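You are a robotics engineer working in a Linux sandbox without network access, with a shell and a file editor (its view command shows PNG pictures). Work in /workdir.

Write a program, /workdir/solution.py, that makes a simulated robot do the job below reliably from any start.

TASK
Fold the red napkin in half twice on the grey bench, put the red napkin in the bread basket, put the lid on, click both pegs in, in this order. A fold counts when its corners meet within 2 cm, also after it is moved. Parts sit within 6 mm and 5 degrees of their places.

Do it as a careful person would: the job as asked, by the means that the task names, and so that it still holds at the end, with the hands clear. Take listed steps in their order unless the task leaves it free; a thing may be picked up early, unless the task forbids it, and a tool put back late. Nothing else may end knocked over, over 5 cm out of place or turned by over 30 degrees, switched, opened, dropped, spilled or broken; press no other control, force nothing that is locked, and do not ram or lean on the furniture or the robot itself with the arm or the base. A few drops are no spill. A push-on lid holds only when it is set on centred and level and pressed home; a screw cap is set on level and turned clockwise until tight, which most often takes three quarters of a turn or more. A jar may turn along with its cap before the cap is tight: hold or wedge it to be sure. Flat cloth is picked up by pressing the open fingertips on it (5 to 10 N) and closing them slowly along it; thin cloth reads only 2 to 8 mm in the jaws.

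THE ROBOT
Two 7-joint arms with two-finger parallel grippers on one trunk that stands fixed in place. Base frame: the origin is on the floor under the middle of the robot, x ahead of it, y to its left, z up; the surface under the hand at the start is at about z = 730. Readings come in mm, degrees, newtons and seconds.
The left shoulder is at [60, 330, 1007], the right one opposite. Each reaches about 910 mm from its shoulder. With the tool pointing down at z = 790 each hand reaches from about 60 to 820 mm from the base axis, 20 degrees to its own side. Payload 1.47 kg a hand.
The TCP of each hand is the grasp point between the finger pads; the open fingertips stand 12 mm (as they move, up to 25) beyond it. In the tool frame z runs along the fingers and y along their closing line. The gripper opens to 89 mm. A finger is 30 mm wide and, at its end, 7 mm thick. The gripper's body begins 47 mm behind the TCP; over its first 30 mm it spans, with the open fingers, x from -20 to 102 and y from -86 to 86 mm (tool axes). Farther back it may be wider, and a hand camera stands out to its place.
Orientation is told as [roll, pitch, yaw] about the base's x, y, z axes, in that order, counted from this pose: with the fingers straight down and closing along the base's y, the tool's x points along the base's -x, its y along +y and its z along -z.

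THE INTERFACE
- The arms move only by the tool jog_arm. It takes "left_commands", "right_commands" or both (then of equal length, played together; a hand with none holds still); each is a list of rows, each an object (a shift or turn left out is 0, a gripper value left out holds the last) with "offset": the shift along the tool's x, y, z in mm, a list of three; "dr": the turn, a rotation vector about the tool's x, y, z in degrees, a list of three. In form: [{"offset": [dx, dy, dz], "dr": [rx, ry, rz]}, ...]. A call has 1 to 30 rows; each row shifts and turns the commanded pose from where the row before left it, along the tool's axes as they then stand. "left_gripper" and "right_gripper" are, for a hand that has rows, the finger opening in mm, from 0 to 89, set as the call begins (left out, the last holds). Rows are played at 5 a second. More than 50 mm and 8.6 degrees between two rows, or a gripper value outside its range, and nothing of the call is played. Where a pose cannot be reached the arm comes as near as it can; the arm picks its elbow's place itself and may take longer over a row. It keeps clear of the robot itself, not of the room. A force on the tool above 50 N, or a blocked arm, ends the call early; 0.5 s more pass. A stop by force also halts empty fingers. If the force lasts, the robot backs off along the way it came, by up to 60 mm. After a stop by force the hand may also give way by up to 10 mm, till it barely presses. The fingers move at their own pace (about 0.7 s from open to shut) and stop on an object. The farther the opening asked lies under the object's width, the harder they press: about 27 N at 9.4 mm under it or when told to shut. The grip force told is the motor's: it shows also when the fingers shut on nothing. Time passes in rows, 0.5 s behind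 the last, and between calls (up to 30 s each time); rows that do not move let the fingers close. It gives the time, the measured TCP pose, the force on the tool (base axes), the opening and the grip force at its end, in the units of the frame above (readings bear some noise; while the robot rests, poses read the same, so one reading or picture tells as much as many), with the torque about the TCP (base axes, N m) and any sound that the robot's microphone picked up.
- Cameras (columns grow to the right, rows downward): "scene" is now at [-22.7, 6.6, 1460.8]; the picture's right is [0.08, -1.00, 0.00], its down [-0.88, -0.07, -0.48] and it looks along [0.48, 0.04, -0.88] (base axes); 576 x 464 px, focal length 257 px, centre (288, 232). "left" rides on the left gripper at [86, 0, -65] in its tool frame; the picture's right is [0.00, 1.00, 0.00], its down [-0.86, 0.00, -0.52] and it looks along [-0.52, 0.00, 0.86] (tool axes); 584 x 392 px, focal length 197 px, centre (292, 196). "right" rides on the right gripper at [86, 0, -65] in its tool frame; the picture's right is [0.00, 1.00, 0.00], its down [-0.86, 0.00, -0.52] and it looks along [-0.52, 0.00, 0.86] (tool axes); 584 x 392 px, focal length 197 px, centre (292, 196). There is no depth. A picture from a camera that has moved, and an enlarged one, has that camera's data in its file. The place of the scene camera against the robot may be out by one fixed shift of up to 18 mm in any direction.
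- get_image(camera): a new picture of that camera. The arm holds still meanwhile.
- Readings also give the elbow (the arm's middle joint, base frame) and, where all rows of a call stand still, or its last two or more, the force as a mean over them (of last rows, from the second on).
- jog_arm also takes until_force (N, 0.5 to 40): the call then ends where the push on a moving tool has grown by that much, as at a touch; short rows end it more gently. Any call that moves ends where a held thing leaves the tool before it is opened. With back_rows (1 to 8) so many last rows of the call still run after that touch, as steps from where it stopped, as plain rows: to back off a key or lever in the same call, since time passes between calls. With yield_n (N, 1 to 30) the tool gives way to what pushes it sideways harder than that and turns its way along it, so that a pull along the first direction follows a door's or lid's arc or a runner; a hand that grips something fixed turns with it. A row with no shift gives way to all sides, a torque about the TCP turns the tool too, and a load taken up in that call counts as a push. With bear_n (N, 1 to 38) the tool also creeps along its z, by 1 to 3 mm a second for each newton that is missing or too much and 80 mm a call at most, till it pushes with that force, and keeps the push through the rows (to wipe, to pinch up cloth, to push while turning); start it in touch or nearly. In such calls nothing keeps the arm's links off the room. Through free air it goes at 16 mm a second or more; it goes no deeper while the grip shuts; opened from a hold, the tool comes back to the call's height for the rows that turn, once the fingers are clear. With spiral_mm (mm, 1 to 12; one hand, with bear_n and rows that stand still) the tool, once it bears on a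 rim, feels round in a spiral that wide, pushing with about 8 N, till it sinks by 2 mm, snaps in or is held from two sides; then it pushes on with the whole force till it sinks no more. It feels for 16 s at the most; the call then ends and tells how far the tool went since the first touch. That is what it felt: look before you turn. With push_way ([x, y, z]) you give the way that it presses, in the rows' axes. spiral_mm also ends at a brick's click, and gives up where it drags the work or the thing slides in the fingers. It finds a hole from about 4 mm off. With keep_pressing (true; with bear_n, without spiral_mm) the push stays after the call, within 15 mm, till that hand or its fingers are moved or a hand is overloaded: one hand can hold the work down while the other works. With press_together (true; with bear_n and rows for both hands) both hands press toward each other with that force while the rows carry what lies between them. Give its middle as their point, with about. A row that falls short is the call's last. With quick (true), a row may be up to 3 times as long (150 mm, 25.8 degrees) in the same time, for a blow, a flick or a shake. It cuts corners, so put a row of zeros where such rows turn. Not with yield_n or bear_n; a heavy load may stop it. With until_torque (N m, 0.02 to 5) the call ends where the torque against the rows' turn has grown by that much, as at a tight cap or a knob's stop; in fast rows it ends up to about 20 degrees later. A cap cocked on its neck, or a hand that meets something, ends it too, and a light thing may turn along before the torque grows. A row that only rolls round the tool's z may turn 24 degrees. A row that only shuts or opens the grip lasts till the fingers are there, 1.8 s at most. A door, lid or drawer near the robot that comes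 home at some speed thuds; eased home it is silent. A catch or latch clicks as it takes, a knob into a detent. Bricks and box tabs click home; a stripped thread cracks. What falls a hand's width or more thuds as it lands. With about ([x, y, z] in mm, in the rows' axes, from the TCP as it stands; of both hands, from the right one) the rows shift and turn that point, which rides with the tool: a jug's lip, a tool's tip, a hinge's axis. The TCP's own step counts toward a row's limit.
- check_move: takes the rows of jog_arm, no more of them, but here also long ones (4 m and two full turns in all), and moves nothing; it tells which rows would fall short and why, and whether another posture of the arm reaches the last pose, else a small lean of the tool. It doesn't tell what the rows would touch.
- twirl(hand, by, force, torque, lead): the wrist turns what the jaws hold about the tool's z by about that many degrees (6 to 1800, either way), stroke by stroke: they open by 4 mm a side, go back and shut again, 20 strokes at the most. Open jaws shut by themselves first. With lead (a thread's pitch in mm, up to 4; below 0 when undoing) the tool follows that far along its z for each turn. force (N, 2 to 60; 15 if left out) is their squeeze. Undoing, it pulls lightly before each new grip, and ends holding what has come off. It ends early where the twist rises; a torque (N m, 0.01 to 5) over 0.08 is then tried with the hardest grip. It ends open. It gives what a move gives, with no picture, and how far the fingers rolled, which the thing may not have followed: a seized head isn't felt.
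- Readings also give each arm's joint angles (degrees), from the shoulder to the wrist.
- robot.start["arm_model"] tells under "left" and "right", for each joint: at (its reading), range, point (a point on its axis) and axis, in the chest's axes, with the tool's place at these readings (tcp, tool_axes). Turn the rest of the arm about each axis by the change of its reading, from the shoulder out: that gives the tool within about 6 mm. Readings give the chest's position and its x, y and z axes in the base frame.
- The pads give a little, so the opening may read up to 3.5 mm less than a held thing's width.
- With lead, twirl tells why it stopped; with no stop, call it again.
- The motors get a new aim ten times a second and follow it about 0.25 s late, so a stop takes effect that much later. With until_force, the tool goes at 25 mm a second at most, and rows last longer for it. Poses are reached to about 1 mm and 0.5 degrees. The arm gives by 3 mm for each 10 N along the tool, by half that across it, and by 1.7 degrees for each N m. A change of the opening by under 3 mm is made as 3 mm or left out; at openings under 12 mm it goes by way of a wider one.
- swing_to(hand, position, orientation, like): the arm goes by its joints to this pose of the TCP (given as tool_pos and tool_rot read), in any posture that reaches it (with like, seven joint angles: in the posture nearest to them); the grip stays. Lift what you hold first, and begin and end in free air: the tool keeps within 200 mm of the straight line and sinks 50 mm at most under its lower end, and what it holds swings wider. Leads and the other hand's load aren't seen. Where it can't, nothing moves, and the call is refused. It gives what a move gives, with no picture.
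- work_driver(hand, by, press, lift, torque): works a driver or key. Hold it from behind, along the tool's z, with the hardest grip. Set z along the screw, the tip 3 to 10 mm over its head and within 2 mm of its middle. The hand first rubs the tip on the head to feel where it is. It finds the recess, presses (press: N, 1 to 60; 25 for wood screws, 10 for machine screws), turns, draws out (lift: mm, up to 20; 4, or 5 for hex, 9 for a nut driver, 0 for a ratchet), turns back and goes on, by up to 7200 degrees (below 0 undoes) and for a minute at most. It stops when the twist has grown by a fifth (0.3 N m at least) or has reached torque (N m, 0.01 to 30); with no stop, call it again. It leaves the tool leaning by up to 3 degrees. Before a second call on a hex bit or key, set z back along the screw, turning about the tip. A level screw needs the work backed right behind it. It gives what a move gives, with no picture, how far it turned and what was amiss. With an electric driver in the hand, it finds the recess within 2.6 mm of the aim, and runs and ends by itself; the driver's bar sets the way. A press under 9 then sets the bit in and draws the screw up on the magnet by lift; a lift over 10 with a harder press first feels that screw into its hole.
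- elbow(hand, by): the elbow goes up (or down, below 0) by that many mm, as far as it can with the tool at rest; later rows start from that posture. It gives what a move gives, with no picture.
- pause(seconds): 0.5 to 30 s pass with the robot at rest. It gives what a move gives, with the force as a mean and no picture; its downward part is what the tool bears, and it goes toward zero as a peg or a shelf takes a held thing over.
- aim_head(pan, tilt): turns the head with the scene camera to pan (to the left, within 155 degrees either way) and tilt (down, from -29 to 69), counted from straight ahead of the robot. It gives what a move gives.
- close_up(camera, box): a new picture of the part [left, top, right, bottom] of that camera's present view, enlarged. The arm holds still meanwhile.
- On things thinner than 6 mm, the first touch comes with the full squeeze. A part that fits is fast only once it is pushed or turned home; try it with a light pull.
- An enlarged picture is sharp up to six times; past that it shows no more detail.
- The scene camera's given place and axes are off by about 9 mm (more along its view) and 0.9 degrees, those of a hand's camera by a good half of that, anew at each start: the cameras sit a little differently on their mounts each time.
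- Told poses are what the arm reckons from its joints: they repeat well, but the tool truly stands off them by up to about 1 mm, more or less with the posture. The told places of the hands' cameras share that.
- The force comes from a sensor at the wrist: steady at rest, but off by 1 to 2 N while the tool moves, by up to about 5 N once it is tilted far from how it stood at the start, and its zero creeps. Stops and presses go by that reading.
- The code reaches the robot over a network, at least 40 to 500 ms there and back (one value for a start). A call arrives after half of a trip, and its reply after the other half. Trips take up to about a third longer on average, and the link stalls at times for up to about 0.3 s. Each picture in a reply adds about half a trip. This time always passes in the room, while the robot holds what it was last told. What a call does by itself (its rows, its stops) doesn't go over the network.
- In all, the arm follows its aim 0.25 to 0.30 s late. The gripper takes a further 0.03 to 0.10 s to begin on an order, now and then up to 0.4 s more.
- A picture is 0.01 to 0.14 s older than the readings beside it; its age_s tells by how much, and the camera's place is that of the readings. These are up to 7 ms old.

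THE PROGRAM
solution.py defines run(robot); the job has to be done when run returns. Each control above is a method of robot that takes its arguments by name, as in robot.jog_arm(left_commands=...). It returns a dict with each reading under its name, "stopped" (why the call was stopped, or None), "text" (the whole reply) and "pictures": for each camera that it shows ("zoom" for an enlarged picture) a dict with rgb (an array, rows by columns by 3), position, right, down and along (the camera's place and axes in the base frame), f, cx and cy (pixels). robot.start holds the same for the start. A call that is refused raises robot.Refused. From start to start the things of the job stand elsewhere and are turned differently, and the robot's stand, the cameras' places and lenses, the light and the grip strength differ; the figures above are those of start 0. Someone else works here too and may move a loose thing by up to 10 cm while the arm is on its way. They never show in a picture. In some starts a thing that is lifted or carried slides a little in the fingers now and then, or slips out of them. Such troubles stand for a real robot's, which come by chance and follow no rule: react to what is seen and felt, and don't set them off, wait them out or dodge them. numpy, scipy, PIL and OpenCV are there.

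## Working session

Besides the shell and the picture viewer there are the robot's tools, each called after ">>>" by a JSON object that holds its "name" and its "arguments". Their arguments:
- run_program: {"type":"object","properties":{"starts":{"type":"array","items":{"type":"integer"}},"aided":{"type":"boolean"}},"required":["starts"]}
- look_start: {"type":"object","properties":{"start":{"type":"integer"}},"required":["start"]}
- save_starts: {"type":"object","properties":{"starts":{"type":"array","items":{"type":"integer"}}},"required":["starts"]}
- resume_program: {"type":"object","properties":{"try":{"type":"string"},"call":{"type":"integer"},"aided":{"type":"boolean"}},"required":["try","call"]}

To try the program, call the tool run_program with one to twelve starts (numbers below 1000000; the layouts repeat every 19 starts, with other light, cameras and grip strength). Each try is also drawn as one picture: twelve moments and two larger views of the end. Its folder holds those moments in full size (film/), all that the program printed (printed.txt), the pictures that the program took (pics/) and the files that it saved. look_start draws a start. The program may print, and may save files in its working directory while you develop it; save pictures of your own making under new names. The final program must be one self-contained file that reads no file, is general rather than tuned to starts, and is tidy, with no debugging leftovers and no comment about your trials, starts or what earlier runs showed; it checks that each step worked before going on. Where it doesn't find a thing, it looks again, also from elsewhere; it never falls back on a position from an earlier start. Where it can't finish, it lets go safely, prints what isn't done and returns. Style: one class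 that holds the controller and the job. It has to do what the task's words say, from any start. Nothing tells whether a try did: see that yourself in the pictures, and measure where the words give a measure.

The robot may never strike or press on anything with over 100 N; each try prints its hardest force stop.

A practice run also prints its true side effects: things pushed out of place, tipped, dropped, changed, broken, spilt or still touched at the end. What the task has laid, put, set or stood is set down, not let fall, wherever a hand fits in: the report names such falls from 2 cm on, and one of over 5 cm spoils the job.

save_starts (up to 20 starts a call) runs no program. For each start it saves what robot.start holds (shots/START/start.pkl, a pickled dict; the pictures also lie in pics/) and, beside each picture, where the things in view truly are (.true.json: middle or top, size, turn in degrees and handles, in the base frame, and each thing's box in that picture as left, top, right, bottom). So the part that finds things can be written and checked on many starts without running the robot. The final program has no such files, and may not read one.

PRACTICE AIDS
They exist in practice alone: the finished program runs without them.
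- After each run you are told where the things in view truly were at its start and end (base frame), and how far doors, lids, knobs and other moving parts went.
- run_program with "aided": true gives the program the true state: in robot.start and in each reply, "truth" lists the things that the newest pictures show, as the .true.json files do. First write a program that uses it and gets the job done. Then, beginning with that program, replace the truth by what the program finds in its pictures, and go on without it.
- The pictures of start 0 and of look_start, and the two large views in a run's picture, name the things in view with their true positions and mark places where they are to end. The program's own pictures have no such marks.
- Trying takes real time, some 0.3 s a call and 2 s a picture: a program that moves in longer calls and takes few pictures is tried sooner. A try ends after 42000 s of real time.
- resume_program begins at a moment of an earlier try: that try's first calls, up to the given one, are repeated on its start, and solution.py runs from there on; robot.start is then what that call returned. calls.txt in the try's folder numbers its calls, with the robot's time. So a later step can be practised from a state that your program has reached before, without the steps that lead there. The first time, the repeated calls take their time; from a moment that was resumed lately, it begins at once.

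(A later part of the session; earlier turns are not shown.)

```bash
cd /workdir; cat src/d_control.py; cat dev/m2.py; cat dev/debug.py; cat res.sh lg.sh build.sh
```

```text
class Job:
    """The controller and the job. A step that goes wrong raises RuntimeError and is tried again."""

    def __init__(self, robot):
        self.robot = robot
        self.state = dict(robot.start)
        self.mount = {}
        self.wall = None
        self.lid = self.basket = self.rack = None
        self.pegs = []
        self.heap = self.lane = np.zeros((0, 2))
        self.zone = self.entry = self.way = None
        self.seats = []
        self.folds = self.passes = self.area = self.redone = self.flips = self.snaps = self.mishaps = 0
        self.fresh = self.stowed = self.peg_ready = False
        self.lost = True
        self.taken = {}
        self.chance = np.random.default_rng(0)

    # ------------------------------------------------------------ moving

    def pose(self, hand):
        axes = Rotation.from_euler('xyz', self.state[hand + '_tool_rot'], degrees=True).as_matrix() @ TOOL_DOWN
        tip = vec(*self.state[hand + '_tool_pos']) + TIP * axes[:, 2]
        yaw, lean = yaw_and_lean(axes)
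        rolled = bearing(outward(hand, tip)) + 180 + SIDE[hand] * self.state[hand + '_joint angles'][6]
        return make_pose(tip, rolled + wrap(yaw - rolled), lean)

    def opening(self, hand):
        return self.state[hand + '_opening']

    def holding(self, hand):
        return self.opening(hand) > 1 and self.state[hand + '_finger_force'] > 10

    def force(self, hand):
        return vec(*self.state[hand + '_ft_force'])

    def wall_overlap(self, pose, opening):
        """How far a hand would stand in the safety margin of the wall and its sill (below 0: clear)."""
        if self.wall is None:
            return 0.
        points = hull(pose, opening)
        limit = np.clip(.35 * (SILL_LOW - points[:, 2]) - SILL_OUT - 10, -SILL_OUT - 10, -5)
        return float(np.max(points[:, 0] - self.wall - limit))

    def aim(self, hand, tip, yaw, opening=0, uneven=40.):
        """A pose at tip that leans as little as reach and wall allow, and at most by uneven toward one finger."""
        pose, closing = make_pose(tip, wrist_yaw(hand, tip, yaw)[0]), heading(yaw + 90)
        for _ in range(60):
            if overreach(hand, pose) > 0:
                lean = pose.lean + outward(hand, tip)
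            elif self.wall_overlap(pose, opening) > 0:
                lean = pose.lean + vec(1, 0, 0)
            elif cramp(hand, pose) > 0 and norm(pose.lean) < 20:
                lean = pose.lean - outward(hand, tip)
            else:
                break
            lean -= closing * (lean @ closing - np.clip(lean @ closing, -uneven, uneven))
            pose = make_pose(tip, pose.yaw, lean * min(1, 40 / max(norm(lean), 1)))
        return pose

    def strain(self, hand, pose, opening, but=()):
        """What speaks against a pose: 0 if it is upright, in easy reach and clear of everything."""
        points = hull(pose, opening)
        low = points[points[:, 2] < BENCH_Z + 62]
        room = self.clearance(low, but).min() if len(low) else 99
        roll = wrist_yaw(hand, pose.tip, pose.yaw)[1]
        beyond = max(overreach(hand, pose), self.wall_overlap(pose, opening), BENCH_Z + 6 - points[8:, 2].min())
        return (.5 * norm(pose.lean) + 6 * max(0, 6 - room) + max(0, roll - 150) + .5 * max(0, cramp(hand, pose) - 20)
                + 100 * (roll > 170) + 100 * (beyond > 3))

    def hover(self, hand, pose, height, opening):
        """A pose over the given one, drawn toward the robot as far as reach and wall ask."""
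        pose = shifted(pose, UP * height)
        while overreach(hand, pose) > 0:
            pose = shifted(pose, -3 * outward(hand, pose.tip))
        return shifted(pose, vec(-max(0, self.wall_overlap(pose, opening)), 0, 0))

    def jog(self, rows, grip=None, limit=False, **options):
        """Play rows for one or both hands. Gives the reason of a stop; one by overload counts as a fault, unless limit."""
        arguments = {hand + '_commands': hand_rows for hand, hand_rows in rows.items()}
        for hand in rows if grip is not None else ():
            arguments[hand + '_gripper'] = float(grip[hand] if isinstance(grip, dict) else grip)
            if arguments[hand + '_gripper'] > self.opening(hand):
                self.taken.pop(hand, None)
        self.state.update(self.robot.jog_arm(**arguments, **options))
        stopped = self.state['stopped'] or ''
        self.snaps += any(line.startswith('heard') and 'snap' in line for line in self.state['text'].splitlines())
        if not limit and ('blocked' in stopped or 'passed its limit' in stopped):
            raise RuntimeError(stopped)
        return stopped

    def hold(self, hands, rows=1, grip=None, **options):
        """Stand still, while the fingers move or the hands bear down."""
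        return self.jog({hand: [{'offset': [0, 0, 0]}] * rows for hand in hands}, grip, **options)

    def track(self, start, end, count, opening):
        """So many steps from pose to pose, which give way to the wall."""
        poses = [between(start, end, k / count) for k in range(count + 1)]
        overlaps = [self.wall_overlap(pose, opening) for pose in poses]
        return [shifted(pose, vec(min(0, max(0, overlaps[0], overlaps[-1]) - overlap), 0, 0)) for pose, overlap in zip(poses, overlaps)]

    def move(self, ways, step=45., grip=None, settle=0, **options):
        """Take one or both hands through their poses together. Gives the reason of a stop, if any."""
        ways = {hand: [self.pose(hand)] + (way if isinstance(way, list) else [way]) for hand, way in ways.items()}
        rows = {hand: [] for hand in ways}
        for leg in range(len(next(iter(ways.values()))) - 1):
            ends = {hand: way[leg:leg + 2] for hand, way in ways.items()}
            count = 1 + int(max(max(norm(b.tip - a.tip) / step, np.hypot(b.yaw - a.yaw, norm(b.lean - a.lean)) / 8)
                                for a, b in ends.values()))
            while True:
                tracks = {hand: self.track(a, b, count, self.opening(hand)) for hand, (a, b) in ends.items()}
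                if all(norm(q.tip - p.tip) < 45.5 for poses in tracks.values() for p, q in zip(poses, poses[1:])):
                    break
                count += 1
            for hand, poses in tracks.items():
                for p, q in zip(poses, poses[1:]):
                    shift = q.tip - p.tip - TIP * (q.axes[:, 2] - p.axes[:, 2])
                    turn = Rotation.from_matrix(p.axes.T @ q.axes).as_rotvec()
                    rows[hand].append({'offset': (p.axes.T @ shift).tolist(), 'dr': np.degrees(turn).tolist()})
        rows = {hand: hand_rows + [{'offset': [0, 0, 0]}] * settle for hand, hand_rows in rows.items()}
        for first in range(0, len(next(iter(rows.values()))), 30):
            stopped = self.jog({hand: hand_rows[first:first + 30] for hand, hand_rows in rows.items()}, grip, **options)
            if stopped:
                return stopped
        return ''

    def go(self, ways, step=45., grip=None, settle=0, within=8.):
        """Move, and make sure that the hands arrive."""
        goals = {hand: way[-1] if isinstance(way, list) else way for hand, way in ways.items()}
        for _ in range(3):
            stopped = self.move(ways, step, grip, settle)
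            if not stopped and all(norm(self.pose(hand).tip - goal.tip) < within for hand, goal in goals.items()):
                return
            if any(hand in self.taken and self.opening(hand) < .6 for hand in goals):
                raise RuntimeError('something slipped out of a hand')
            ways = self.remaining(ways) if stopped else goals
        raise RuntimeError('a hand does not get to its place')

    def remaining(self, ways):
        """What is left of the ways after a stop."""
        hand, way = next(iter(ways.items()))
        if not isinstance(way, list):
            return ways
        tip = self.pose(hand).tip
        detours = [norm(tip - a.tip) + norm(b.tip - tip) - norm(b.tip - a.tip) for a, b in zip(way, way[1:])]
        passed = next((k + 1 for k, detour in enumerate(detours) if detour < 2), 0)
        return {hand: way[passed:] for hand, way in ways.items()}

    def route(self, hand, goal, opening, height=110.):
        """The way up from the bench, across, and down to a pose."""
        start = self.pose(hand)
        return [self.hover(hand, pose, max(0, BENCH_Z + height - pose.tip[2]), opening) for pose in (start, goal)] + [goal]

    def travel(self, goals, grip=None, height=110., settle=0):
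        """Bring hands to their poses over the things on the bench."""
        widest = {hand: max(self.opening(hand), (grip[hand] if isinstance(grip, dict) else grip) or 0) for hand in goals}
        self.go({hand: self.route(hand, goal, widest[hand], height) for hand, goal in goals.items()}, grip=grip, settle=settle)

    def rest_pose(self, hand):
        return make_pose((400, SIDE[hand] * 440, 1010), 180 + SIDE[hand] * 90)

    def rest(self, *hands):
        """Bring hands out of the way, each to its own side."""
        goals = {hand: self.rest_pose(hand) for hand in hands}
        goals = {hand: goal for hand, goal in goals.items() if norm(self.pose(hand).tip - goal.tip) > 20}
        if goals:
            self.travel(goals)

    def make_room(self, hand, point):
        """Send the other hand away if it stands near where this one is to work."""
        other = HANDS[hand == 'left']
        if SIDE[hand] * (min(point[1], self.pose(hand).tip[1], key=lambda y: SIDE[hand] * y) - self.pose(other).tip[1]) < 330:
            self.rest(other)

    def straighten(self, hand):
        """Give an arm its plain elbow-up posture, high over the bench."""
        now = self.pose(hand)
        place = vec(380, SIDE[hand] * 330, 1080)
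        self.go({hand: [make_pose((min(now.tip[0], 450), now.tip[1], max(now.tip[2], 1000)), now.yaw, now.lean),
                        make_pose(place, now.yaw)]}, within=40.)
        self.state.update(self.robot.swing_to(hand=hand, position=(place + UP * TIP).tolist(),
                                              orientation=[0, 0, 180 + SIDE[hand] * 20], like=[5, -10, 0, 120, 0, 70, 0]))

    def ease_arms(self):
        """Straighten an arm whose joints have wandered far from the plain posture."""
        for hand in HANDS:
            joints = self.state[hand + '_joint angles']
            if max(abs(joints[k]) for k in (0, 2, 4)) > 70 or joints[5] < 0:
                self.make_room(hand, vec(380, SIDE[hand] * 330, 0))
                self.straighten(hand)

    # ------------------------------------------------------------ looking

    def picture(self, hand, centre=None, half=None):
        """A picture by a hand's camera; with centre and half, enlarged to that part of the bench."""
        if centre is None:
            return make_view(self.robot.get_image(camera=hand)['pictures'][hand], self.mount[hand])
        pose, lens = self.pose(hand), self.lens[hand]
        camera = SimpleNamespace(place=pose.tip + pose.axes @ CAMERA_PLACE, axes=pose.axes @ CAMERA_AXES, f=lens.f, centre=lens.centre)
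        uv = project(camera, [centre + half * heading(a) for a in range(0, 360, 30)])
        size = vec(*lens.rgb.shape[1::-1])
        low, high = np.clip(uv.min(0), 0, size), np.clip(uv.max(0), 0, size)
        span = size * np.clip(((high - low) / size).max(), 1 / 6, 1)
        low = np.clip((low + high - span) / 2, 0, size - span)
        reply = self.robot.close_up(camera=hand, box=[int(round(v)) for v in (*low, *(low + span))])
        return make_view(reply['pictures']['zoom'], self.mount[hand])

    def viewpoint(self, hand, centre, distance, yaw=None, pitch=13.):
        """A pose that has the camera so far over centre, or as near to that as is safe."""
        yaw = 180 + SIDE[hand] * 90 if yaw is None else yaw
        for back in range(0, 200, 8):
            lean = vec(.15 * min(back, 110), 0, 0) - heading(yaw) * pitch
            tip = centre + vec(-back, 0, distance) - tool_axes(yaw, lean) @ CAMERA_PLACE
            pose = make_pose(tip, wrist_yaw(hand, tip, yaw)[0], lean)
            if max(overreach(hand, pose), self.wall_overlap(pose, 89)) <= 0:
                break
        return self.hover(hand, pose, 0, 89)

    def look(self, hand, centre, half, distance, yaw=None, pitch=13., grip=None):
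        goal = self.viewpoint(hand, centre, distance, yaw, pitch)
        self.make_room(hand, goal.tip)
        self.travel({hand: goal}, grip, settle=2)
        return self.picture(hand, centre, half)

    def calibrate(self):
        """Find how each hand camera truly sits, from the open fingers in its picture."""
        self.lens = {hand: make_view(self.robot.get_image(camera=hand)['pictures'][hand]) for hand in HANDS}
        if min(self.opening(hand) for hand in HANDS) < 88:
            self.hold(HANDS, 4, grip=89)
        for hand in HANDS:
            (u, v), f, fits = self.lens[hand].centre, self.lens[hand].f, []
            for _ in range(5):
                box = [int(u - .68 * f), int(v - .08 * f), int(u + .68 * f), int(v + .83 * f)]
                fits.append(fit_mount(make_view(self.robot.close_up(camera=hand, box=box)['pictures']['zoom']), self.opening(hand)))
                if fits[-1][1] < .3:
                    break
                self.go({hand: shifted(self.pose(hand), vec(-25, SIDE[hand] * 40, 10))}, settle=2)
            mount, miss = min(fits, key=lambda fit: fit[1])
            self.mount[hand] = mount if miss < .5 else np.zeros(6)

    def bench_grid(self, step=2.):
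        return make_grid((self.wall - BENCH_DEPTH / 2, 0), (BENCH_DEPTH / 2 - 4, BENCH_HALF + 120), step)

    def survey(self, shift):
        """Map the bench from high above: wall, lid, basket, rack, pegs and napkin."""
        high = lambda hand, y: make_pose((440 + shift, y + shift, 1130), 180 + SIDE[hand] * 90)
        self.travel({'left': high('left', 540), 'right': high('right', -480)}, settle=2)
        views = [self.picture(hand) for hand in HANDS]
        self.travel({'left': high('left', 130)}, settle=2)
        views.append(self.picture('left'))
        self.wall = self.wall or find_wall(views)
        if self.wall is None:
            raise RuntimeError('the far edge of the bench is not seen')
        grid = self.bench_grid()
        self.note_weaves(views, grid)
        racks = [(view, rack) for view in views for rack in find_racks(view, grid, (self.lid, self.basket))]
        if racks and not self.rack:
            self.rack = min(racks, key=lambda pair: norm(at(pair[0].place) - pair[1].centre))[1]
        self.pegs = []
        for view in views:
            self.note_pegs(view, grid, forget=False)
        self.heap = max((find_napkin(view, grid) for view in views), key=len)

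    def note_weaves(self, views, grid):
        """Enter the lid and the basket in the map."""
        sightings = [(view, weave) for view in views for weave in find_weave(view, grid)]
        sightings.sort(key=lambda pair: (not pair[1].whole, norm(at(pair[0].place) - pair[1].centre)))
        found = {}
        for view, weave in sightings:
            if all(norm(weave.centre - other.centre) > 150 for other in found.values()):
                weave.knob = find_knob(view, weave.centre, 150)
                found.setdefault('basket' if weave.knob is None else 'lid', weave)
        if 'lid' not in found or not ('basket' in found or self.basket):
            raise RuntimeError('the lid or the basket is not seen')
        if 'basket' in found:
            self.basket = SimpleNamespace(**vars(found['basket']), half=123., level=BLOCK_TOP, hole=BASKET_HOLE, holes=[])
        covered = norm(found['lid'].centre - self.basket.centre) < 150
        self.lid = SimpleNamespace(**vars(found['lid']), half=129., level=TAB_TOP + BLOCK_TOP * covered, hole=LID_HOLE, holes=[])
        if not covered:
            self.locate('right', self.basket)
            self.locate(hand_for(self.lid.centre), self.lid)

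    def note_pegs(self, view, grid, forget=True):
        """Enter the pegs that a picture shows in the map, and strike out those that it shows to be gone."""
        found = [peg for peg in find_pegs(view, grid) if self.wall - BENCH_DEPTH < peg.centre[0] < self.wall
                 and all(norm(lift_to(view, peg.centre, PEG_TOP - 6) - at(hole, PEG_TOP - 6)) > 20 for hole in self.seats)]
        if forget:
            shown = ndimage.binary_erosion(top_view(view, grid)[1], iterations=int(12 / grid.step)).astype(float)
            self.pegs = [peg for peg in self.pegs if not sample(grid, shown, [peg.centre], 0)[0]]
        for peg in found:
            twins = [other for other in self.pegs if norm(other.centre - peg.centre) < 18]
            if peg.whole or not twins:
                self.pegs = [other for other in self.pegs if all(other is not twin for twin in twins)] + [peg]
        return found

    def locate(self, hand, thing):
        """Measure the lid or the basket by its two holes. Gives whether they are seen."""
        for shift in ((0, 0, 0), (30, 0, 0), (-30, 30, 0)):
            view = self.look(hand, at(thing.centre + shift, thing.level), 195, 390)
            pair = find_hole_pair(view, thing.centre, thing.level, thing.hole)
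            if pair:
                vars(thing).update(vars(pair))
                return True
            weaves = find_weave(self.picture(hand), make_grid(thing.centre, 300, 2.))
            if weaves:
                thing.centre = min((weave.centre for weave in weaves), key=lambda centre: norm(centre - thing.centre))
        return False

    def clearance(self, points, but=()):
        """The distance of points from the things on the bench."""
        distances = [weave_distance(points, thing) for thing in (self.lid, self.basket) if all(thing is not b for b in but)]
        distances += [box_distance(points, peg.centre, bearing(peg.way), (PEG_LENGTH / 2, PEG_RADIUS), 5)
                      for peg in self.pegs if all(peg is not b for b in but)]
        if self.rack:
            distances.append(box_distance(points, self.rack.centre, self.rack.yaw, (46, 17)))
        return np.min(distances, 0)

    def free_spot(self, hands, room, cost, but=(), edge=None, back=110.):
        """The cheapest place within easy reach that has so much room around it, or None."""
        xy = self.bench_grid(5.).xy.reshape(-1, 2)
        fits = (self.clearance(xy, but) > room) & (xy[:, 0] > self.wall - BENCH_DEPTH + (edge or room))
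        fits &= (xy[:, 0] < self.wall - back) & (abs(xy[:, 1]) < BENCH_HALF - (edge or room) * .6)
        for hand in hands:
            fits &= abs(np.linalg.norm(xy - SHOULDER[hand][:2], axis=1) - 450) < 225
        for taken in (self.heap, self.lane):
            if len(taken):
                fits[fits] = spatial.cKDTree(taken).query(xy[fits])[0] > room
        return at(xy[fits][np.argmin(cost(xy[fits]))]) if fits.any() else None
T0 = time.time()
def print(*a): log('RES PRINT', *a); builtins.print(*a)
class Enough(Exception): pass
JOB = None
def true_err(folds):
    t = truth(JOB, 'red napkin')
    if not t: return -1
    D = spatial.distance.squareform(spatial.distance.pdist(np.array(t[0]['own_corners'])))
    return np.sort(D, 1)[:, 1].max() if folds == 1 else D.max()
_fold_miss = fold_miss
def fold_miss(napkin, way, folds):
    m = _fold_miss(napkin, way, folds); kind = 'stowed' if getattr(JOB, '_in', 0) else ('half', 'quarter')[folds - 1]
    keep(JOB, kind, basket=JOB.basket, way=way); JOB.folds = folds; mark(JOB, kind + str(JOB.robot.n)); JOB.folds = 0
    log('RES ===', kind, 'true', int(true_err(folds)), 'seen', round(min(m, 99))); return m
_stowed = Job.stowed_miss
def _sm(job):
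    job._in = 1
    try: return _stowed(job)
    finally: job._in = 0
Job.stowed_miss = _sm
_curl = Job.curl
def _cu(job, nap, out):
    t = truth(job, 'red napkin'); mark(job, 'flat%d' % job.robot.n); h = _curl(job, nap, out); keep(job, 'curl', out=out)
    if t:
        Q = np.array(t[0]['own_corners']); k = int(np.argmax(Q @ out)); log('RES === curl', 'c%d' % k, 'true', Q[k, 2] - 730, 'seen', round(h), 'dir', round(bearing(out)))
    return h
Job.curl = _cu
_view_napkin = Job.view_napkin
def _vn(job):
    if time.time() - T0 > LIMIT * 60 and job.folds == 0: raise Enough()
    nap = _view_napkin(job); keep(job, 'p%d' % job.passes + 's' * (not job.fresh) if not job.folds else 'f%d' % job.folds); return nap
Job.view_napkin = _vn
_spread = Job.spread
def _sp(job, nap, *a, **k):
    if k.get('top_only') or k.get('flip'): log('RES', 'TOP' if k.get('top_only') else 'FLIP')
    return _spread(job, nap, *a, **k)
Job.spread = _sp
_hanging = Job.hanging
def _hg(job):
    where(job, 'hanging'); _hanging(job)
Job.hanging = _hg
_hold = Job.hold
def _hd(job, hands, rows=1, grip=None, **k):
    import sys
    ridge = sys._getframe(1).f_code.co_name == 'fold_again'
    if ridge: tips(job, 'open', ['left'])
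    r = _hold(job, hands, rows, grip, **k)
    if ridge: tips(job, 'ridge', ['left']); log('RES === ridge', job.opening('right'), job.opening('left'))
    return r
Job.hold = _hd
_put = Job.put_napkin
def _pt(job, nap):
    real = Job.pinch
    def p(job, *a):
        Job.pinch = real; real(job, *a); tips(job, 'scoop'); log('RES === scoop', job.opening('right'))
    Job.pinch = p
    try: _put(job, nap)
    finally: Job.pinch = real
Job.put_napkin = _pt
_work = Job.work
def _wk(job, *a):
    ok = _work(job, *a); mark(job, 'part%d' % job.robot.n); log('RES part', ok, 'min', round((time.time() - T0) / 60)); return ok
Job.work = _wk
LIMIT = 50
def main(job):
    global JOB
    JOB = job; job.run()


import os, builtins, time, pickle, traceback, glob
_log = open('log.txt', 'a', buffering=1)
np.set_printoptions(suppress=True, linewidth=200, precision=1)
def log(*a): builtins.print(*a, file=_log)
class Proxy:
    def __init__(s, robot): s.r = robot; s.start = robot.start; s.Refused = robot.Refused; s.n = 0; s.t = 0; s.truth = robot.start.get('truth'); s.job = None
    def __getattr__(s, name):
        f = getattr(s.r, name)
        def call(**kw):
            import sys
            fr = sys._getframe(1); names = []
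            while fr and len(names) < 7:
                if fr.f_code.co_name not in ('_hd', '_pt', 'p', '_sm', '_cu', '_sp', 'jog', 'move', 'go', 'run', 'attempt', '_pic', '_ch', '_pi', '_vn', '_hg', '_wk', 'work', 'both', 'main', '<module>', '<dictcomp>', '<listcomp>', '<lambda>') and fr.f_code.co_filename.endswith('solution.py'): names.append(fr.f_code.co_name)
                fr = fr.f_back
            t = time.time(); o = f(**kw); s.n += 1; s.t = o.get('time_s', s.t)
            if o.get('truth'): s.truth = o['truth']
            txt = f"#{s.n} {s.t:.1f} r{time.time()-t:.1f} {'/'.join(names[::-1][-4:])} {name[:4]} " + ' '.join(f'{k}={v if not isinstance(v, list) or "commands" not in k else len(v)}'.replace('_commands', '').replace('_gripper', 'G') for k, v in kw.items())
            for h in HANDS:
                if h + '_commands' in kw or kw.get('hand') == h:
                    R = Rotation.from_euler('xyz', o[h + '_tool_rot'], degrees=True).as_matrix() @ TOOL_DOWN; y, l = yaw_and_lean(R)
                    txt += f"\n      {h[0]} {np.array(o[h+'_tool_pos'])+TIP*R[:,2]} y{y:.0f} l{l[:2].round()} F{o[h+'_ft_force']}{o[h+'_torque'] if 'bear_n' in kw else ''} o{o[h+'_opening']}/{o[h+'_finger_force']:.0f} J{np.round(o[h+'_joint angles']).astype(int).tolist()}"
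            if name not in ('close_up', 'get_image'):
                for l in o['text'].split('\n'):
                    if l and not l.startswith(('time_s', 'left_', 'right_', 'chest', 'head', 'left joints allow', 'right joints allow')): txt += '\n      > ' + l[:260]
            else:
                s.last = o
            log(txt)
            return o
        return call
def mark(job, tag):
    d = {k: v for k, v in vars(job).items() if k not in ('robot', 'state', '_view')}
    pickle.dump(d, open(f'state_{tag}.pkl', 'wb')); log('MARK', tag, 'call', job.robot.n, 't', job.robot.t)
def restore(job, path):
    vars(job).update(pickle.load(open(path, 'rb')))
    if 'left_tool_pos' not in job.state: job.state.update(job.robot.pause(seconds=.5))
def start_no(): return int(os.getcwd().split('start')[-1].split('_')[0])
def truth(job, name):
    return [t for t in job.robot.truth or [] if t['name'] == name and 'centre' in t]
def run(robot):
    job = Job(Proxy(robot))
    try: main(job)
    except Exception as e:
        log(traceback.format_exc()); builtins.print('ERR', str(e)[:80])

_looks = []
def keep(job, tag, view=None, **more):
    """save the newest picture with truth"""
    view = view or job._view; t = [t for t in job.robot.truth or [] if t['name'] == 'red napkin']; t = t[0] if t else None
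    v = SimpleNamespace(**vars(view)); v.rgb = cv2.imencode('.png', view.rgb[:, :, ::-1])[1]
    _looks.append(dict(tag=tag, view=v, truth=t, call=job.robot.n, t=job.robot.t, zone=job.zone, **more)); pickle.dump(_looks, open('looks.pkl', 'wb'))
    if t:
        Q = np.array(t['own_corners']); d = lambda a, b: int(norm(Q[a] - Q[b]))
        log('RES', tag, 'call', job.robot.n, 't', round(job.robot.t), 'sides', d(0, 1), d(1, 2), d(2, 3), d(3, 0), 'diag', d(0, 2), d(1, 3), 'open', t['lies_open'], 'top', t['top_z'] - 730)
    else: log('RES', tag, 'call', job.robot.n, 't', round(job.robot.t))
_picture = Job.picture
def _pic(job, *a, **k):
    job._view = _picture(job, *a, **k); return job._view
Job.picture = _pic
_choose = Job.choose_holds
def _ch(job, *a):
    g, way = _choose(job, *a)
    if g is None: log('RES NO HOLDS'); return g, way
    poses = g.poses; log('RES holds', g.askew, way, [(p.tip[:2].round(), round(p.yaw), p.lean[:2].round()) for p in poses.values()])
    if _looks: _looks[-1]['spots'] = list(poses.values()); pickle.dump(_looks, open('looks.pkl', 'wb'))
    return g, way
Job.choose_holds = _ch

def own(job):
    job.robot.get_image(camera='scene'); t = truth(job, 'red napkin')
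    return np.array(t[0]['own_corners']) if t else None
def where(job, tag):
    Q = own(job)
    if Q is not None:
        t = truth(job, 'red napkin')[0]
        log('RES', tag, (Q - [0, 0, 730]).astype(int).tolist(), 'max', int(spatial.distance.pdist(Q).max()), 'open', t['lies_open'], 'top', t['top_z'] - 730, 'op', job.opening('left'), job.opening('right'))
    return Q

_pinch = Job.pinch
def _pi(job, poses, *a):
    try: _pinch(job, poses, *a)
    finally:
        log('RES op', [job.opening(h) for h in poses])
        if getattr(job, 'verbose', 0): where(job, 'pinched'); tips(job, 'pinched', list(poses))
Job.pinch = _pi

_tips = []
def tips(job, tag, hands=('right',)):
    for h in hands:
        L = job.lens[h]; (u, v), f = L.centre, L.f
        rgb = job.robot.close_up(camera=h, box=[int(u - .5 * f), int(v - .1 * f), int(u + .5 * f), int(v + .57 * f)])['pictures']['zoom']['rgb']
        im = np.ascontiguousarray(np.asarray(rgb)[:, :, ::-1]); cv2.putText(im, f'{tag} {h[0]} {job.opening(h)}', (4, 22), 0, .8, (0, 255, 255), 2)
        _tips.append(im); cv2.imwrite('tip_%02d.png' % len(_tips), im)
#!/bin/bash
# res.sh RUN : one line a start
for d in runs/$1*; do echo -n "${d##*start}: "; grep "RES\|Error" $d/log.txt | grep -v "holds\|RES op\|cleared\|zone\|log(\|hanging\|RES half\|RES quarter\|RES stowed\|RES f[123]\|RES curl" | sed 's/RES //; s/call [0-9]* t [0-9]* sides.*open//; s/ top \([0-9]*\).0//; s/stopped in //; s/PRINT Trying again: /!/; s/=== //; s/call [0-9]* t [0-9]*//' | cut -c1-50 | tr -s ' ' | uniq | tr '\n' '|'; echo; done
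#!/bin/bash
# compact log: lg.sh DIR [from-pattern]
grep -v "^#[0-9]* [0-9.]* r[0-9.]* [a-z_/]* \(clos\|get_\)" $1/log.txt | sed 's/ J\[.*//; s/; the commanded pose.*//; s/stopped in row/row/; s/the force on the tool changed by as much as was asked/touch/; s/ r[0-9]*\.[0-9] / /; s/main\///; s/jog_ //; s/l\[ *-\?0\. *-\?0\.\] //' | tr -s ' ' | awk '/^ /{printf "%s", $0; next}{printf "\n%s", $0}' | cut -c1-${2:-230}
#!/bin/sh
cd /workdir; cat src/*.py dev/debug.py "$@" > solution.py; python3 -c "import ast;ast.parse(open('solution.py').read())"
```

```bash
cd /workdir; cat src/c_cloth.py; cat dev/y2.py; cat dev/ed.py; cat dev/cop.py
```

```text
# ---------------------------------------------------------------- reading the napkin

def map_napkin(view, grid, height=2.):
    """The napkin as a picture shows it, or None: mask, outline (anticlockwise), and redness (1: a red check)."""
    image, seen = top_view(view, grid, height)
    look = colours(image, seen)
    peg = morph(morph(look.peg, cv2.MORPH_OPEN, 6 / grid.step), cv2.MORPH_DILATE, 3 / grid.step)
    red = morph(morph(look.napkin & ~peg, cv2.MORPH_CLOSE, 6 / grid.step), cv2.MORPH_OPEN, 3 / grid.step)
    parts = blobs(red)
    if not parts or parts[0].sum() * grid.step ** 2 < 60 ** 2:
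        return None
    redness = look.redness / np.percentile(look.redness[parts[0]], 80)
    mask = parts[0] | (morph(parts[0], cv2.MORPH_DILATE, 6 / grid.step) & (redness > .17) & (look.hue < .42) & ~peg)
    mask = ndimage.binary_fill_holes(morph(mask, cv2.MORPH_CLOSE, 5 / grid.step))
    border = max(cv2.findContours(mask.astype(np.uint8), cv2.RETR_EXTERNAL, cv2.CHAIN_APPROX_NONE)[0], key=len)
    line = ndimage.gaussian_filter1d(grid.origin + border[:, 0, ::-1] * grid.step, 2, axis=0, mode='wrap')
    line = line if cv2.contourArea(line.astype(np.float32), True) > 0 else line[::-1]
    way = np.r_[0, np.cumsum(np.linalg.norm(np.diff(line, axis=0), axis=1))]
    outline = np.column_stack([np.interp(np.arange(0, way[-1]), way, line[:, k]) for k in (0, 1)])
    return SimpleNamespace(grid=grid, mask=mask, redness=redness, outline=outline, area=mask.sum() * grid.step ** 2,
                           image=image, seen_from=view.place, centre=at(grid.xy[mask].mean(0)), whole=seen[morph(mask, cv2.MORPH_DILATE, 3)].all()
                           and not (mask[[0, -1]].any() or mask[:, [0, -1]].any()))


def bends(outline, span):
    """By how many degrees an outline turns at each point, judged over span to either side (above 0: outward)."""
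    before, after = outline - np.roll(outline, span, 0), np.roll(outline, -span, 0) - outline
    return wrap(np.degrees(np.arctan2(after[:, 1], after[:, 0]) - np.arctan2(before[:, 1], before[:, 0])))


def match_check(napkin, origin, way, side, offsets, turns, pattern):
    """Where a piece of the check pattern fits best near origin, its u along way and its v to that side.

    Gives the fit (1 at best), the origin and the way.
    """
    uv, wanted = pattern
    ways = np.array([heading(bearing(way) + turn)[:2] for turn in turns])
    frames = np.stack([ways, side * ways[:, ::-1] * (-1, 1)], 1)
    shifts = np.array([(u, v) for u in offsets[0] for v in offsets[1]])
    values = sample(napkin.grid, napkin.redness, origin[:2] + (shifts[:, None] + uv) @ frames[:, None])
    values -= values.mean(-1, keepdims=True)
    fit = values @ unit(wanted - wanted.mean()) / (np.linalg.norm(values, axis=-1) + 1e-6)
    turn, shift = np.unravel_index(fit.argmax(), fit.shape)
    return float(fit.max()), at(origin[:2] + shifts[shift] @ frames[turn]), vec(*ways[turn], 0)


def check_pattern(u_range, v_range, corner):
    """Points around the first red check at the napkin's edge or corner, with their redness."""
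    u, v = np.meshgrid(np.arange(*u_range, 1.), np.arange(*v_range, 1.), indexing='ij')
    redness = np.where((u % CHECK >= CHECK - STRIPE) | (v % CHECK >= CHECK - STRIPE), .3, 1.)
    redness[(v < 0) | (corner & (u < 0))] = .12
    redness = ndimage.gaussian_filter(redness, 1.5, mode='nearest')
    return np.column_stack([u[::2, ::2].ravel(), v[::2, ::2].ravel()]) + .5, redness[::2, ::2].ravel()


def cream_sign(napkin, origin, way, inward):
    """Above 0 if a cream stripe runs along the edge outside the red check at origin."""
    line = origin + np.arange(5, 25, 2.)[:, None] * way
    band, bench, stripe = (vec(*(np.median(sample(napkin.grid, napkin.image[..., channel], line + depth * inward))
                                 for channel in range(3))) for depth in (-4, -12, 31))
    return float((band - bench) @ (stripe - bench) / max(norm(stripe - bench) ** 2, 1) - .42)


def find_corners(napkin):
    """The napkin's own corners that lie flat on the bare bench, best first.

    Each has its tip, the ways of its two edges and whether these are cream.
    """
    outline, pattern = napkin.outline, check_pattern((-5, 46), (-5, 46), True)
    bend = bends(outline, 24)
    corners = []
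    for k in np.flatnonzero((bend == ndimage.maximum_filter1d(bend, 41, mode='wrap')) & (bend > 55) & (bend < 125)):
        tip = outline[k]
        middle = unit(outline[(k + 24) % len(outline)] - tip) + unit(outline[k - 24] - tip)
        fit, origin, way = match_check(napkin, tip, heading(bearing(middle) - 45), 1, [np.arange(-6, 8, 1.5)] * 2,
                                       range(-15, 16, 3), pattern)
        ways = [way, across(way)]
        cream = [cream_sign(napkin, origin, ways[j], ways[1 - j]) > 0 for j in (0, 1)]
        tip = origin - STRIPE * (cream[0] * ways[1] + cream[1] * ways[0])
        corners.append(SimpleNamespace(fit=fit, tip=tip, origin=origin, ways=ways, cream=cream))
    return sorted(corners, key=lambda corner: -corner.fit)


def follow_edge(napkin, corner, j):
    """The checks along one edge of a corner, as far as that edge lies open.

    Each has its origin, a point on the edge, the ways along and inward, and how flat the napkin lies there (1 at best).
    """
    side, rim, inner = 1 - 2 * j, check_pattern((-14, 42), (-10, 22), False), check_pattern((-10, 38), (6, 66), False)
    origin, way, checks = corner.origin, corner.ways[j], []
    for _ in range(9):
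        fit, origin, way = match_check(napkin, origin + CHECK * way, way, side, (np.arange(-9, 3.1, 1.5), np.arange(-9, 9.1, 1.5)),
                                       range(-30, 31, 5), rim)
        inward = side * across(way)
        if fit < .6 or sample(napkin.grid, napkin.mask.astype(float), [origin + 14 * way - 12 * inward])[0] > .5:
            break
        flat = match_check(napkin, origin, way, side, [np.arange(-3, 3.1, 1.5)] * 2, range(-12, 13, 3), inner)[0]
        point = origin + 14 * way - STRIPE * corner.cream[j] * inward
        checks.append(SimpleNamespace(origin=origin, point=point, way=way, inward=inward, flat=flat))
    return checks


def make_hold(place, way, inward=None, corner=False):
    """A place to lift by, the way from it along the held edge to the other hand, and, on a true edge, the way inward."""
    return SimpleNamespace(place=at(place), way=unit(at(way) - at((0, 0))), inward=inward, corner=corner)


def find_holds(napkin):
    """Pairs of places to lift the napkin by, each with its merit.

    Best are the corners of a whole edge, then a corner and a far point of its edge, then any two ends of the heap.
    """
    def by_corner(corner, j):
        return make_hold(corner.tip, corner.ways[j], corner.ways[1 - j], True)

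    corners = [corner for corner in find_corners(napkin) if corner.fit > .76]
    pairs = []
    for corner in corners:
        corner.edges = [follow_edge(napkin, corner, j) for j in (0, 1)]
        for j, checks in enumerate(corner.edges):
            for count, check in enumerate(checks, 1):
                merit = 12 + 7 * count - 2 * sum(other.flat < .45 for other in checks[:count]) + 110 * (min(check.flat, .65) - .5)
                far = make_hold(check.point, -check.way, check.inward)
                pairs.append((merit + 40 * (corner.fit - .8), [by_corner(corner, j), far]))
    for k, a in enumerate(corners):
        for b in corners[:k]:
            ends = [[(norm(one.edges[j][-1].point - other.tip) if len(one.edges[j]) > 7 else 99,
                      -one.ways[j] @ (other.tip - one.tip), j) for j in (0, 1)] for one, other in ((a, b), (b, a))]
            joined, length = min(min(ends[0])[0], min(ends[1])[0]) < 45, norm(a.tip - b.tip)
            if length < NAPKIN + 12 and (joined or (sum(a.cream) + sum(b.cream)) % 2):
                i, j = (min(end, key=lambda edge: (edge[0] > 45, edge[1]))[2] for end in ends)
                whole = joined and max(len(a.edges[i]), len(b.edges[j])) == 9 and length > NAPKIN - 20
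                pairs.append((20 + 15 * joined + 60 * whole + 20 * (a.fit + b.fit), [by_corner(a, i), by_corner(b, j)]))
    outline = napkin.outline
    bend = bends(outline, 30)
    ends = [outline[k] + 24 * across(unit(outline[(k + 30) % len(outline)] - outline[k - 30]))[:2]
            for k in np.flatnonzero((bend == ndimage.maximum_filter1d(bend, 51, mode='wrap')) & (bend > 15))]
    for k, a in enumerate(ends):
        pairs += [(min(norm(a - b), 300) / 12, [make_hold(a, b - a), make_hold(b, a - b)]) for b in ends[:k]]
    return [(merit, holds) for merit, holds in pairs if norm(holds[0].place - holds[1].place) > 105 + 20 * sum(hold.corner for hold in holds)]


def bounding_box(napkin, about):
    """The smallest rectangle around the napkin: its middle, the way of the side nearest to about, and the sizes along and across."""
    middle, sizes, turn = cv2.minAreaRect(napkin.outline.astype(np.float32))
    way = heading(about + wrap(turn - about, 90))
    return at(middle), way, sizes if abs(way @ heading(turn)) > .5 else sizes[::-1]


def find_middle_line(napkin):
    """If the napkin lies spread out: the middles of two opposite edges, as holds.

    The corners with one cream edge are limp. The line runs so that none of them ends at the bottom of the stack.
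    """
    centre, ahead, _ = bounding_box(napkin, 0)
    quarter = lambda corner: (np.sign((corner.tip - centre) @ ahead), np.sign((corner.tip - centre) @ across(ahead)))
    corners = {quarter(corner): corner for corner in find_corners(napkin)[::-1] if corner.fit > .74}
    if abs(bearing(ahead)) > 25 or len(corners) < 4 or napkin.area < .965 * NAPKIN ** 2 or any(
            abs(norm(a.tip - b.tip) - NAPKIN / 2 * norm(vec(*p) - q)) > 13 for p, a in corners.items() for q, b in corners.items()):
        return None
    edges = [(corner, j, follow_edge(napkin, corner, j)) for corner in corners.values() for j in (0, 1)]
    cream = sum((-(cream_sign(napkin, check.origin, check.way, check.inward) + .45) * check.inward
                 for _, _, checks in edges for check in checks), np.zeros(3))
    cream_end = sum(np.sign(cream @ way) * way for way in (ahead, across(ahead)))
    if (cream @ ahead) * (cream @ across(ahead)) < 0:
        ahead = across(ahead)
    pattern, middles = check_pattern((-48, 42), (-6, 46), False), {hand: [] for hand in HANDS}
    for corner, j, checks in edges:
        if abs(corner.ways[j] @ ahead) > .7 and len(checks) >= 5:
            _, origin, way = match_check(napkin, checks[4].origin, checks[4].way, 1 - 2 * j,
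                                         (np.arange(-3, 3.1, .5), np.arange(-3, 4.)), range(-4, 5), pattern)
            inward = (1 - 2 * j) * across(way)
            middle = origin - STRIPE * ((way @ cream_end < 0) * way + (inward @ cream_end < 0) * inward)
            middles[HANDS[int(inward @ across(ahead) > 0)]].append(middle)
    if any(not found or norm(found[0] - found[-1]) > 7 for found in middles.values()):
        return None
    middles = {hand: np.mean(found, 0) for hand, found in middles.items()}
    return {hand: make_hold(middles[hand], SIDE[hand] * (middles['right'] - middles['left'])) for hand in HANDS}


def farthest(napkin, way):
    """The point of the napkin's outline that lies farthest that way."""
    return at(napkin.outline[np.argmax(napkin.outline @ way[:2])])


def fold_miss(napkin, open_way, folds):
    """About how far the corners of a napkin that is folded so many times lie from each other.

    Its open corners point along open_way: to either side of it after one fold, and to its left after two.
    Layers that are out of line widen the outline, and the checks tell where the top layer's corner lies in it.
    """
    centre, way, sizes = bounding_box(napkin, bearing(open_way))
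    wanted = vec(NAPKIN / 2, NAPKIN / folds)
    if napkin.area < .9 * sizes[0] * sizes[1] or np.min(sizes - wanted) < -10:
        return np.inf
    pattern, misses = check_pattern((6, 74), (6, 74), False), [2 * norm(np.maximum(sizes - wanted - 4, 0))]
    for side in (1, -1)[:3 - folds]:
        corner, out = centre + (sizes[0] * way + side * sizes[1] * across(way)) / 2, unit(way + side * across(way))
        fit, origin, _ = match_check(napkin, corner, -way, side, [np.arange(-3, 26, 1.5)] * 2, range(-9, 10, 3), pattern)
        misses += [norm(origin - corner) - 4 + 100 * max(0, .7 - fit), (corner - farthest(napkin, out)) @ out - 3]
    return max(misses)
HALVES = {25: ('099', 80), 36: ('099', 96), 34: ('099', 100), 19: ('099', 134), 21: ('099', 150), 31: ('099', 153), 22: ('099', 227), 33: ('099', 103)}
def run_no(): return int(os.path.basename(os.getcwd()).split('_')[0])
def main(job):
    global JOB
    JOB = job; r, c = HALVES[start_no()]; restore(job, '../%s_start%d/state_half%d.pkl' % (r, start_no(), c))
    if run_no() == 105:
        real = Job.pinch
        def once(job, poses, op, force):
            Job.pinch = real; p = poses['right']; real(job, {'right': make_pose(p.tip - 11 * heading(60), p.yaw)}, op, 8)
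        Job.pinch = once
    for k in range(3):
        job.advance_napkin()
def sub(path, old, new, count=1):
    s = open(path).read(); assert s.count(old) >= 1, (path, old[:60]); open(path, 'w').write(s.replace(old, new, count))
def cut(path, start, end, new):
    s = open(path).read(); i = s.index(start); j = s.index(end, i) if end else len(s); open(path, 'w').write(s[:i] + new + s[j:])
G, H, B, C, D, E, F, J = ['/workdir/src/' + n + '.py' for n in 'a_geometry a_hand b_things c_cloth d_control e_rigid f_cloth g_job'.split()]
import sys,re,glob,numpy as np
sys.path.insert(0,'/workdir/dev')
exec(open('/workdir/src/a_geometry.py').read())
rx=re.compile(r'\s+(.) \[(.*?)\] y(\S+) l\[(.*?)\] F\[(.*?)\](?:\[(.*?)\])? o(\S+)/(\S+)')
rows=[]
for run in sys.argv[1:]:
  for d in sorted(glob.glob(f'/workdir/runs/{run}_*')):
    calls=[]
    for l in open(d+'/log.txt'):
        if l.startswith('#'): calls.append([l,{}])
        elif (m:=rx.match(l)) and calls: calls[-1][1][m[1]]=m
    for k,(l,hs) in enumerate(calls):
        if 'pinch/hold' in l and 'press/hold' in calls[k-1][0]:
            kind=calls[k-1][0].split()[3].split('/')[0]
            nxt=next(c for c in calls[k+1:] if 'bear_n' not in c[0])
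            for h in hs:
                m=calls[k-1][1][h]; lean=vec(*map(float,m[4].split()),0); A=tool_axes(float(m[3]),lean)
                F=A.T@vec(*map(float,m[5].split(','))); T=A.T@vec(*map(float,m[6].split(',')))*1000
                cop=(T[0]+23*F[1])/F[2]
                rows.append((kind,d[-7:],l.split()[0],h,round(float(m[7])),round(lean@A[:,1],1),round(lean@A[:,0]),round(-F[2],1),round(cop),float(nxt[1][h][7]),float(nxt[1][h][8])))
import pickle; pickle.dump(rows,open('/tmp/cop.pkl','wb'))
for kind in sorted({r[0] for r in rows}):
    R=sorted([r for r in rows if r[0]==kind],key=lambda r:r[8]); print(kind,len(R))
    if kind!='spread': print('   ',' '.join(f'{r[8]}({r[5]:g}):{r[9]}' for r in R))
    else:
        for op in (36,50):
            Q=[r for r in R if (r[4]<43)==(op==36)]
            for a,b in ((-99,-35),(-35,-25),(-25,-15),(-15,-5),(-5,5),(5,15),(15,25),(25,35),(35,99)):
                S=[r for r in Q if a<=r[8]<b]; print('   op',op,a,b,len(S),'miss',sum(r[9]<1.3 for r in S),'mean lean',np.mean([r[5] for r in S]).round(1) if S else '')
```

```bash
cd /workdir; grep -H "=== scoop\|=== stowed\|=== quarter" runs/09*/log.txt runs/10*/log.txt | sed 's/runs\///; s/\/log.txt:RES ===//' | awk '{k=$1; $1=""; a[k]=a[k] " |" $0} END{for(k in a) print k, a[k]}' | sort; python3 dev/cop.py 09 10 | grep -A1 "put_nap\|_pt\|fold_again\|pinch_fold\|^p "
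```

```text
099_start19  | quarter true 50 seen 37
099_start21  | quarter true 49 seen 47
099_start22  | quarter true 41 seen 7
099_start25  | quarter true 23 seen 25
099_start31  | quarter true 16 seen 29
099_start33  | quarter true 13 seen 7 | stowed true 11 seen 9
099_start34  | quarter true 150 seen 99 | quarter true 23 seen 19
099_start35  | quarter true 8 seen 11
099_start36  | quarter true 18 seen 25
099_start37  | quarter true 9 seen 12
104_start19  | quarter true 14 seen 7 | scoop 4.4 | stowed true 10 seen 13
105_start19  | quarter true 13 seen 5 | scoop 3.2
```

```bash
cd /workdir; ./lg.sh runs/105_start19 | tail -32; ./lg.sh runs/104_start19 | grep -A14 "put_napkin" | head -30; ls runs/105_start19 runs/104_start19
```

```text
#20 403.6 pinch_fold/pinch/press/travel right=6 rightG=47.0 r [394.8 -23.1 750. ] y60 l[ 7. 12.] F[-0.4, -0.6, -0.3] o47.2/0
#21 405.2 fold_again/pinch_fold/pinch/press right=3 until_force=12 r [394.8 -23.9 734.5] y60 l[ 7. 12.] F[-0.3, -0.8, 1.0] o47.2/0
#22 406.7 pinch_fold/pinch/press/hold right=2 bear_n=12 r [396.5 -23.7 733.8] y60 l[ 7. 12.] F[-1.7, -2.9, 11.0][-0.01, 0.05, 0.01] o48.0/2
#23 412.6 fold_again/pinch_fold/pinch/hold right=1 rightG=0.0 bear_n=12 r [398. -22. 735.9] y60 l[ 7. 12.] F[1.2, -1.0, 10.4][0.04, -0.04, 0.01] o3.2/9
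#24 413.8 advance_napkin/fold_again/pinch_fold/pinch right=1 r [395.3 -23.5 740.7] y60 l[ 7. 12.] F[-0.3, -0.5, 0.2] o3.2/9
RES op [3.2]
#25 416.3 advance_napkin/fold_again right=8 r [369.8 -70. 746.1] y60 l[3. 5.] F[-0.3, -0.4, 0.4] o3.2/9
#26 419.9 advance_napkin/fold_again/travel left=13 leftG=47.0 l [433.1 42.9 773.1] y-120 l[ -7. -12.] F[0.4, 0.3, 0.3] o46.4/0
#27 421.7 advance_napkin/fold_again left=4 l [434.2 42.6 744.6] y-120 l[ -7. -12.] F[0.3, 0.2, 0.3] o46.4/0
#29 423.8 advance_napkin/fold_again/hold left=1 leftG=0.0 l [434.2 42.7 744.7] y-120 l[ -7. -12.] F[0.3, 0.1, 0.2] o3.6/28
RES === ridge 3.2 3.6
#31 432.4 advance_napkin/fold_again/lay_fold left=27 right=27 l [680.5 72.7 910.9] y-90 l[ 16. -14.] F[0.4, 0.1, -0.1] o3.6/28 r [680.5 -57.3 911. ] y90 l[16. 14.] F[-0.6, -0.7, -0.2] o3.2/9
RES hanging [[688, 103, 31], [682, 99, 34], [682, 100, 39], [692, 102, 36]] max 10 open 0.05 top 205.0 op 3.6 3.2
#33 436.6 advance_napkin/fold_again/lay_fold left=13 right=13 l [476.4 71. 754.8] y-90 l[ 40. -14.] F[0.2, -0.1, -0.1] o3.6/28 r [476.3 -57.7 755.4] y90 l[40. 14.] F[-0.8, -0.7, -0.5] o3.2/8
#34 438.2 advance_napkin/fold_again/lay_fold/hold left=1 right=1 leftG=32.57142857142857 rightG=32.57142857142857 l [477.2 70.8 755.4] y-90 l[ 40. -14.] F[0.4, 0.1, -0.1] o32.4/0 r [476.4 -57.8 755.2] y90 l[40. 14.] F[-0.7, -0.9, 
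#35 440.2 advance_napkin/fold_again/lay_fold left=5 right=5 l [435.9 70.7 809.9] y-90 l[ 12. -14.] F[1.0, -0.4, 0.2] o32.4/0 r [437.1 -56.5 810.2] y90 l[12. 14.] F[-0.4, -0.5, -0.1] o32.4/0
#36 444.0 advance_napkin/view_napkin/travel left=14 right=14 l [ 494. -56.8 1104. ] y-90 l[10. 13.] F[0.3, 0.1, 0.2] o32.4/0 r [ 400.7 -441. 1008.7] y90 F[0.1, 0.2, 0.1] o32.4/0
RES f2 call 37 t 444 sides 5 10 11 3 diag 13 3 open 0.26 top 16.0
RES quarter call 37 t 444 sides 5 10 11 3 diag 13 3 open 0.26 top 16.0
MARK quarter37 call 37 t 444.0
RES === quarter true 13 seen 5
#38 448.8 look/make_room/rest/travel left=14 l [ 399.7 440.6 1009.5] y-90 F[0.3, 0.3, 0.2] o32.4/0
#39 451.4 advance_napkin/locate/look/travel right=8 r [ 450.6 -280.3 1047.2] y90 l[ -0. -13.] F[-0.2, 0.6, 0.4] o32.4/0
#41 456.4 put_napkin/pinch/press/travel right=15 rightG=46.0 r [542.8 -57.6 754.3] y-176 l[-0. 3.] F[0.0, -0.4, 0.5] o46.4/0
#42 458.2 advance_napkin/put_napkin/pinch/press right=4 until_force=8 r [541.8 -58.3 731.3] y-176 l[-0. 2.] F[0.4, -0.9, 1.9] o46.4/0
#43 459.6 put_napkin/pinch/press/hold right=2 bear_n=8 r [541.8 -58.1 731.1] y-176 l[-0. 2.] F[-3.0, -2.1, 8.3][-0.07, -0.07, -0.11] o46.8/1
#44 461.8 advance_napkin/put_napkin/pinch/hold right=1 rightG=0.0 bear_n=8 r [544.2 -56.1 733.3] y-176 l[0. 3.] F[0.8, 1.1, 7.3][0.13, -0.08, -0.01] o3.2/28
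#45 462.9 advance_napkin/put_napkin/pinch right=1 r [541.5 -58.8 739.6] y-176 l[0. 3.] F[-0.5, -0.3, 0.1] o3.2/28
RES op [3.2]
RES === scoop 3.2
Traceback (most recent call last): File "solution.py", line 1775, in run try: main(job) ~~~~^^^^^ File "solution.py", line 1905, in main job.advance_napkin() ~~~~~~~~~~~~~~~~~~^^ File "solution.py", line 1627, in advance_napkin se
RuntimeError: not all layers of the napkin were caught
#25 419.5 put_napkin/pinch/press/travel right=15 rightG=46.0 r [540.6 -52.4 753.9] y-176 l[-0. 3.] F[-0.4, 0.0, 0.5] o46.0/0
#26 421.4 advance_napkin/put_napkin/pinch/press right=4 until_force=8 r [541.9 -54.6 731.4] y-176 l[-0. 2.] F[-0.5, -0.7, 1.8] o46.0/0
#27 422.8 put_napkin/pinch/press/hold right=2 bear_n=8 r [541.8 -54.3 731.1] y-176 l[-0. 2.] F[-2.5, -1.7, 7.5][-0.07, -0.06, -0.07] o46.4/1
#28 425.0 advance_napkin/put_napkin/pinch/hold right=1 rightG=0.0 bear_n=8 r [542.5 -52.2 733.4] y-176 l[-0. 3.] F[-0.3, 1.4, 7.0][0.12, -0.14, 0.01] o4.4/28
#29 426.2 advance_napkin/put_napkin/pinch right=1 r [541. -54.5 740.3] y-176 l[-0. 3.] F[-0.1, -0.3, 0.4] o4.4/28
RES op [4.4]
RES === scoop 4.4
#31 433.8 advance_napkin/put_napkin right=30 r [ 476.3 -382.7 772.4] y-146 l[ 4. -6.] F[-0.2, 0.2, 0.1] o4.4/28
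#32 435.3 advance_napkin/put_napkin right=3 r [ 487.2 -398.9 741. ] y-146 l[ 5. -8.] F[-0.2, -0.1, 0.6] o4.4/28
#33 436.9 advance_napkin/put_napkin/let_go/hold right=1 rightG=40.0 r [ 487.1 -398.5 741.4] y-146 l[ 5. -8.] F[0.1, 0.2, 0.9] o39.2/0
#34 438.8 advance_napkin/put_napkin/let_go right=5 r [ 486.9 -398.3 831.5] y-146 l[ 6. -8.] F[0.1, 0.3, 0.4] o39.2/0
#35 443.8 advance_napkin/view_napkin/travel right=20 left=20 l [ 400.1 440.1 1010.8] y-90 F[0.3, 0.2, 0.2] o32.8/0 r [ 450.7 -280.4 1103.2] y90 l[ 0. -13.] F[0.4, 0.3, 0.3] o39.2/0
RES f2 call 36 t 444 sides 5 6 6 9 diag 10 9 open 0.25 top 32.0
#37 446.7 advance_napkin/stowed_miss/look/travel right=6 r [ 450.8 -280.8 1033.1] y90 l[ 0. -13.] F[-0.3, 0.5, 0.6] o39.2/0
RES stowed call 38 t 447 sides 5 6 6 9 diag 10 9 open 0.25 top 32.0
MARK stowed38 call 38 t 446.7
RES === stowed true 10 seen 13
runs/104_start19:
calls.txt
film
film.png
log.txt
looks.pkl
pics
printed.txt
solution.py
state_half2.pkl
state_quarter21.pkl
state_stowed38.pkl
tip_01.png
tip_02.png
tip_03.png

runs/105_start19:
calls.txt
film
film.png
log.txt
looks.pkl
pics
printed.txt
solution.py
state_half2.pkl
state_quarter37.pkl
tip_01.png
tip_02.png
tip_03.png
```

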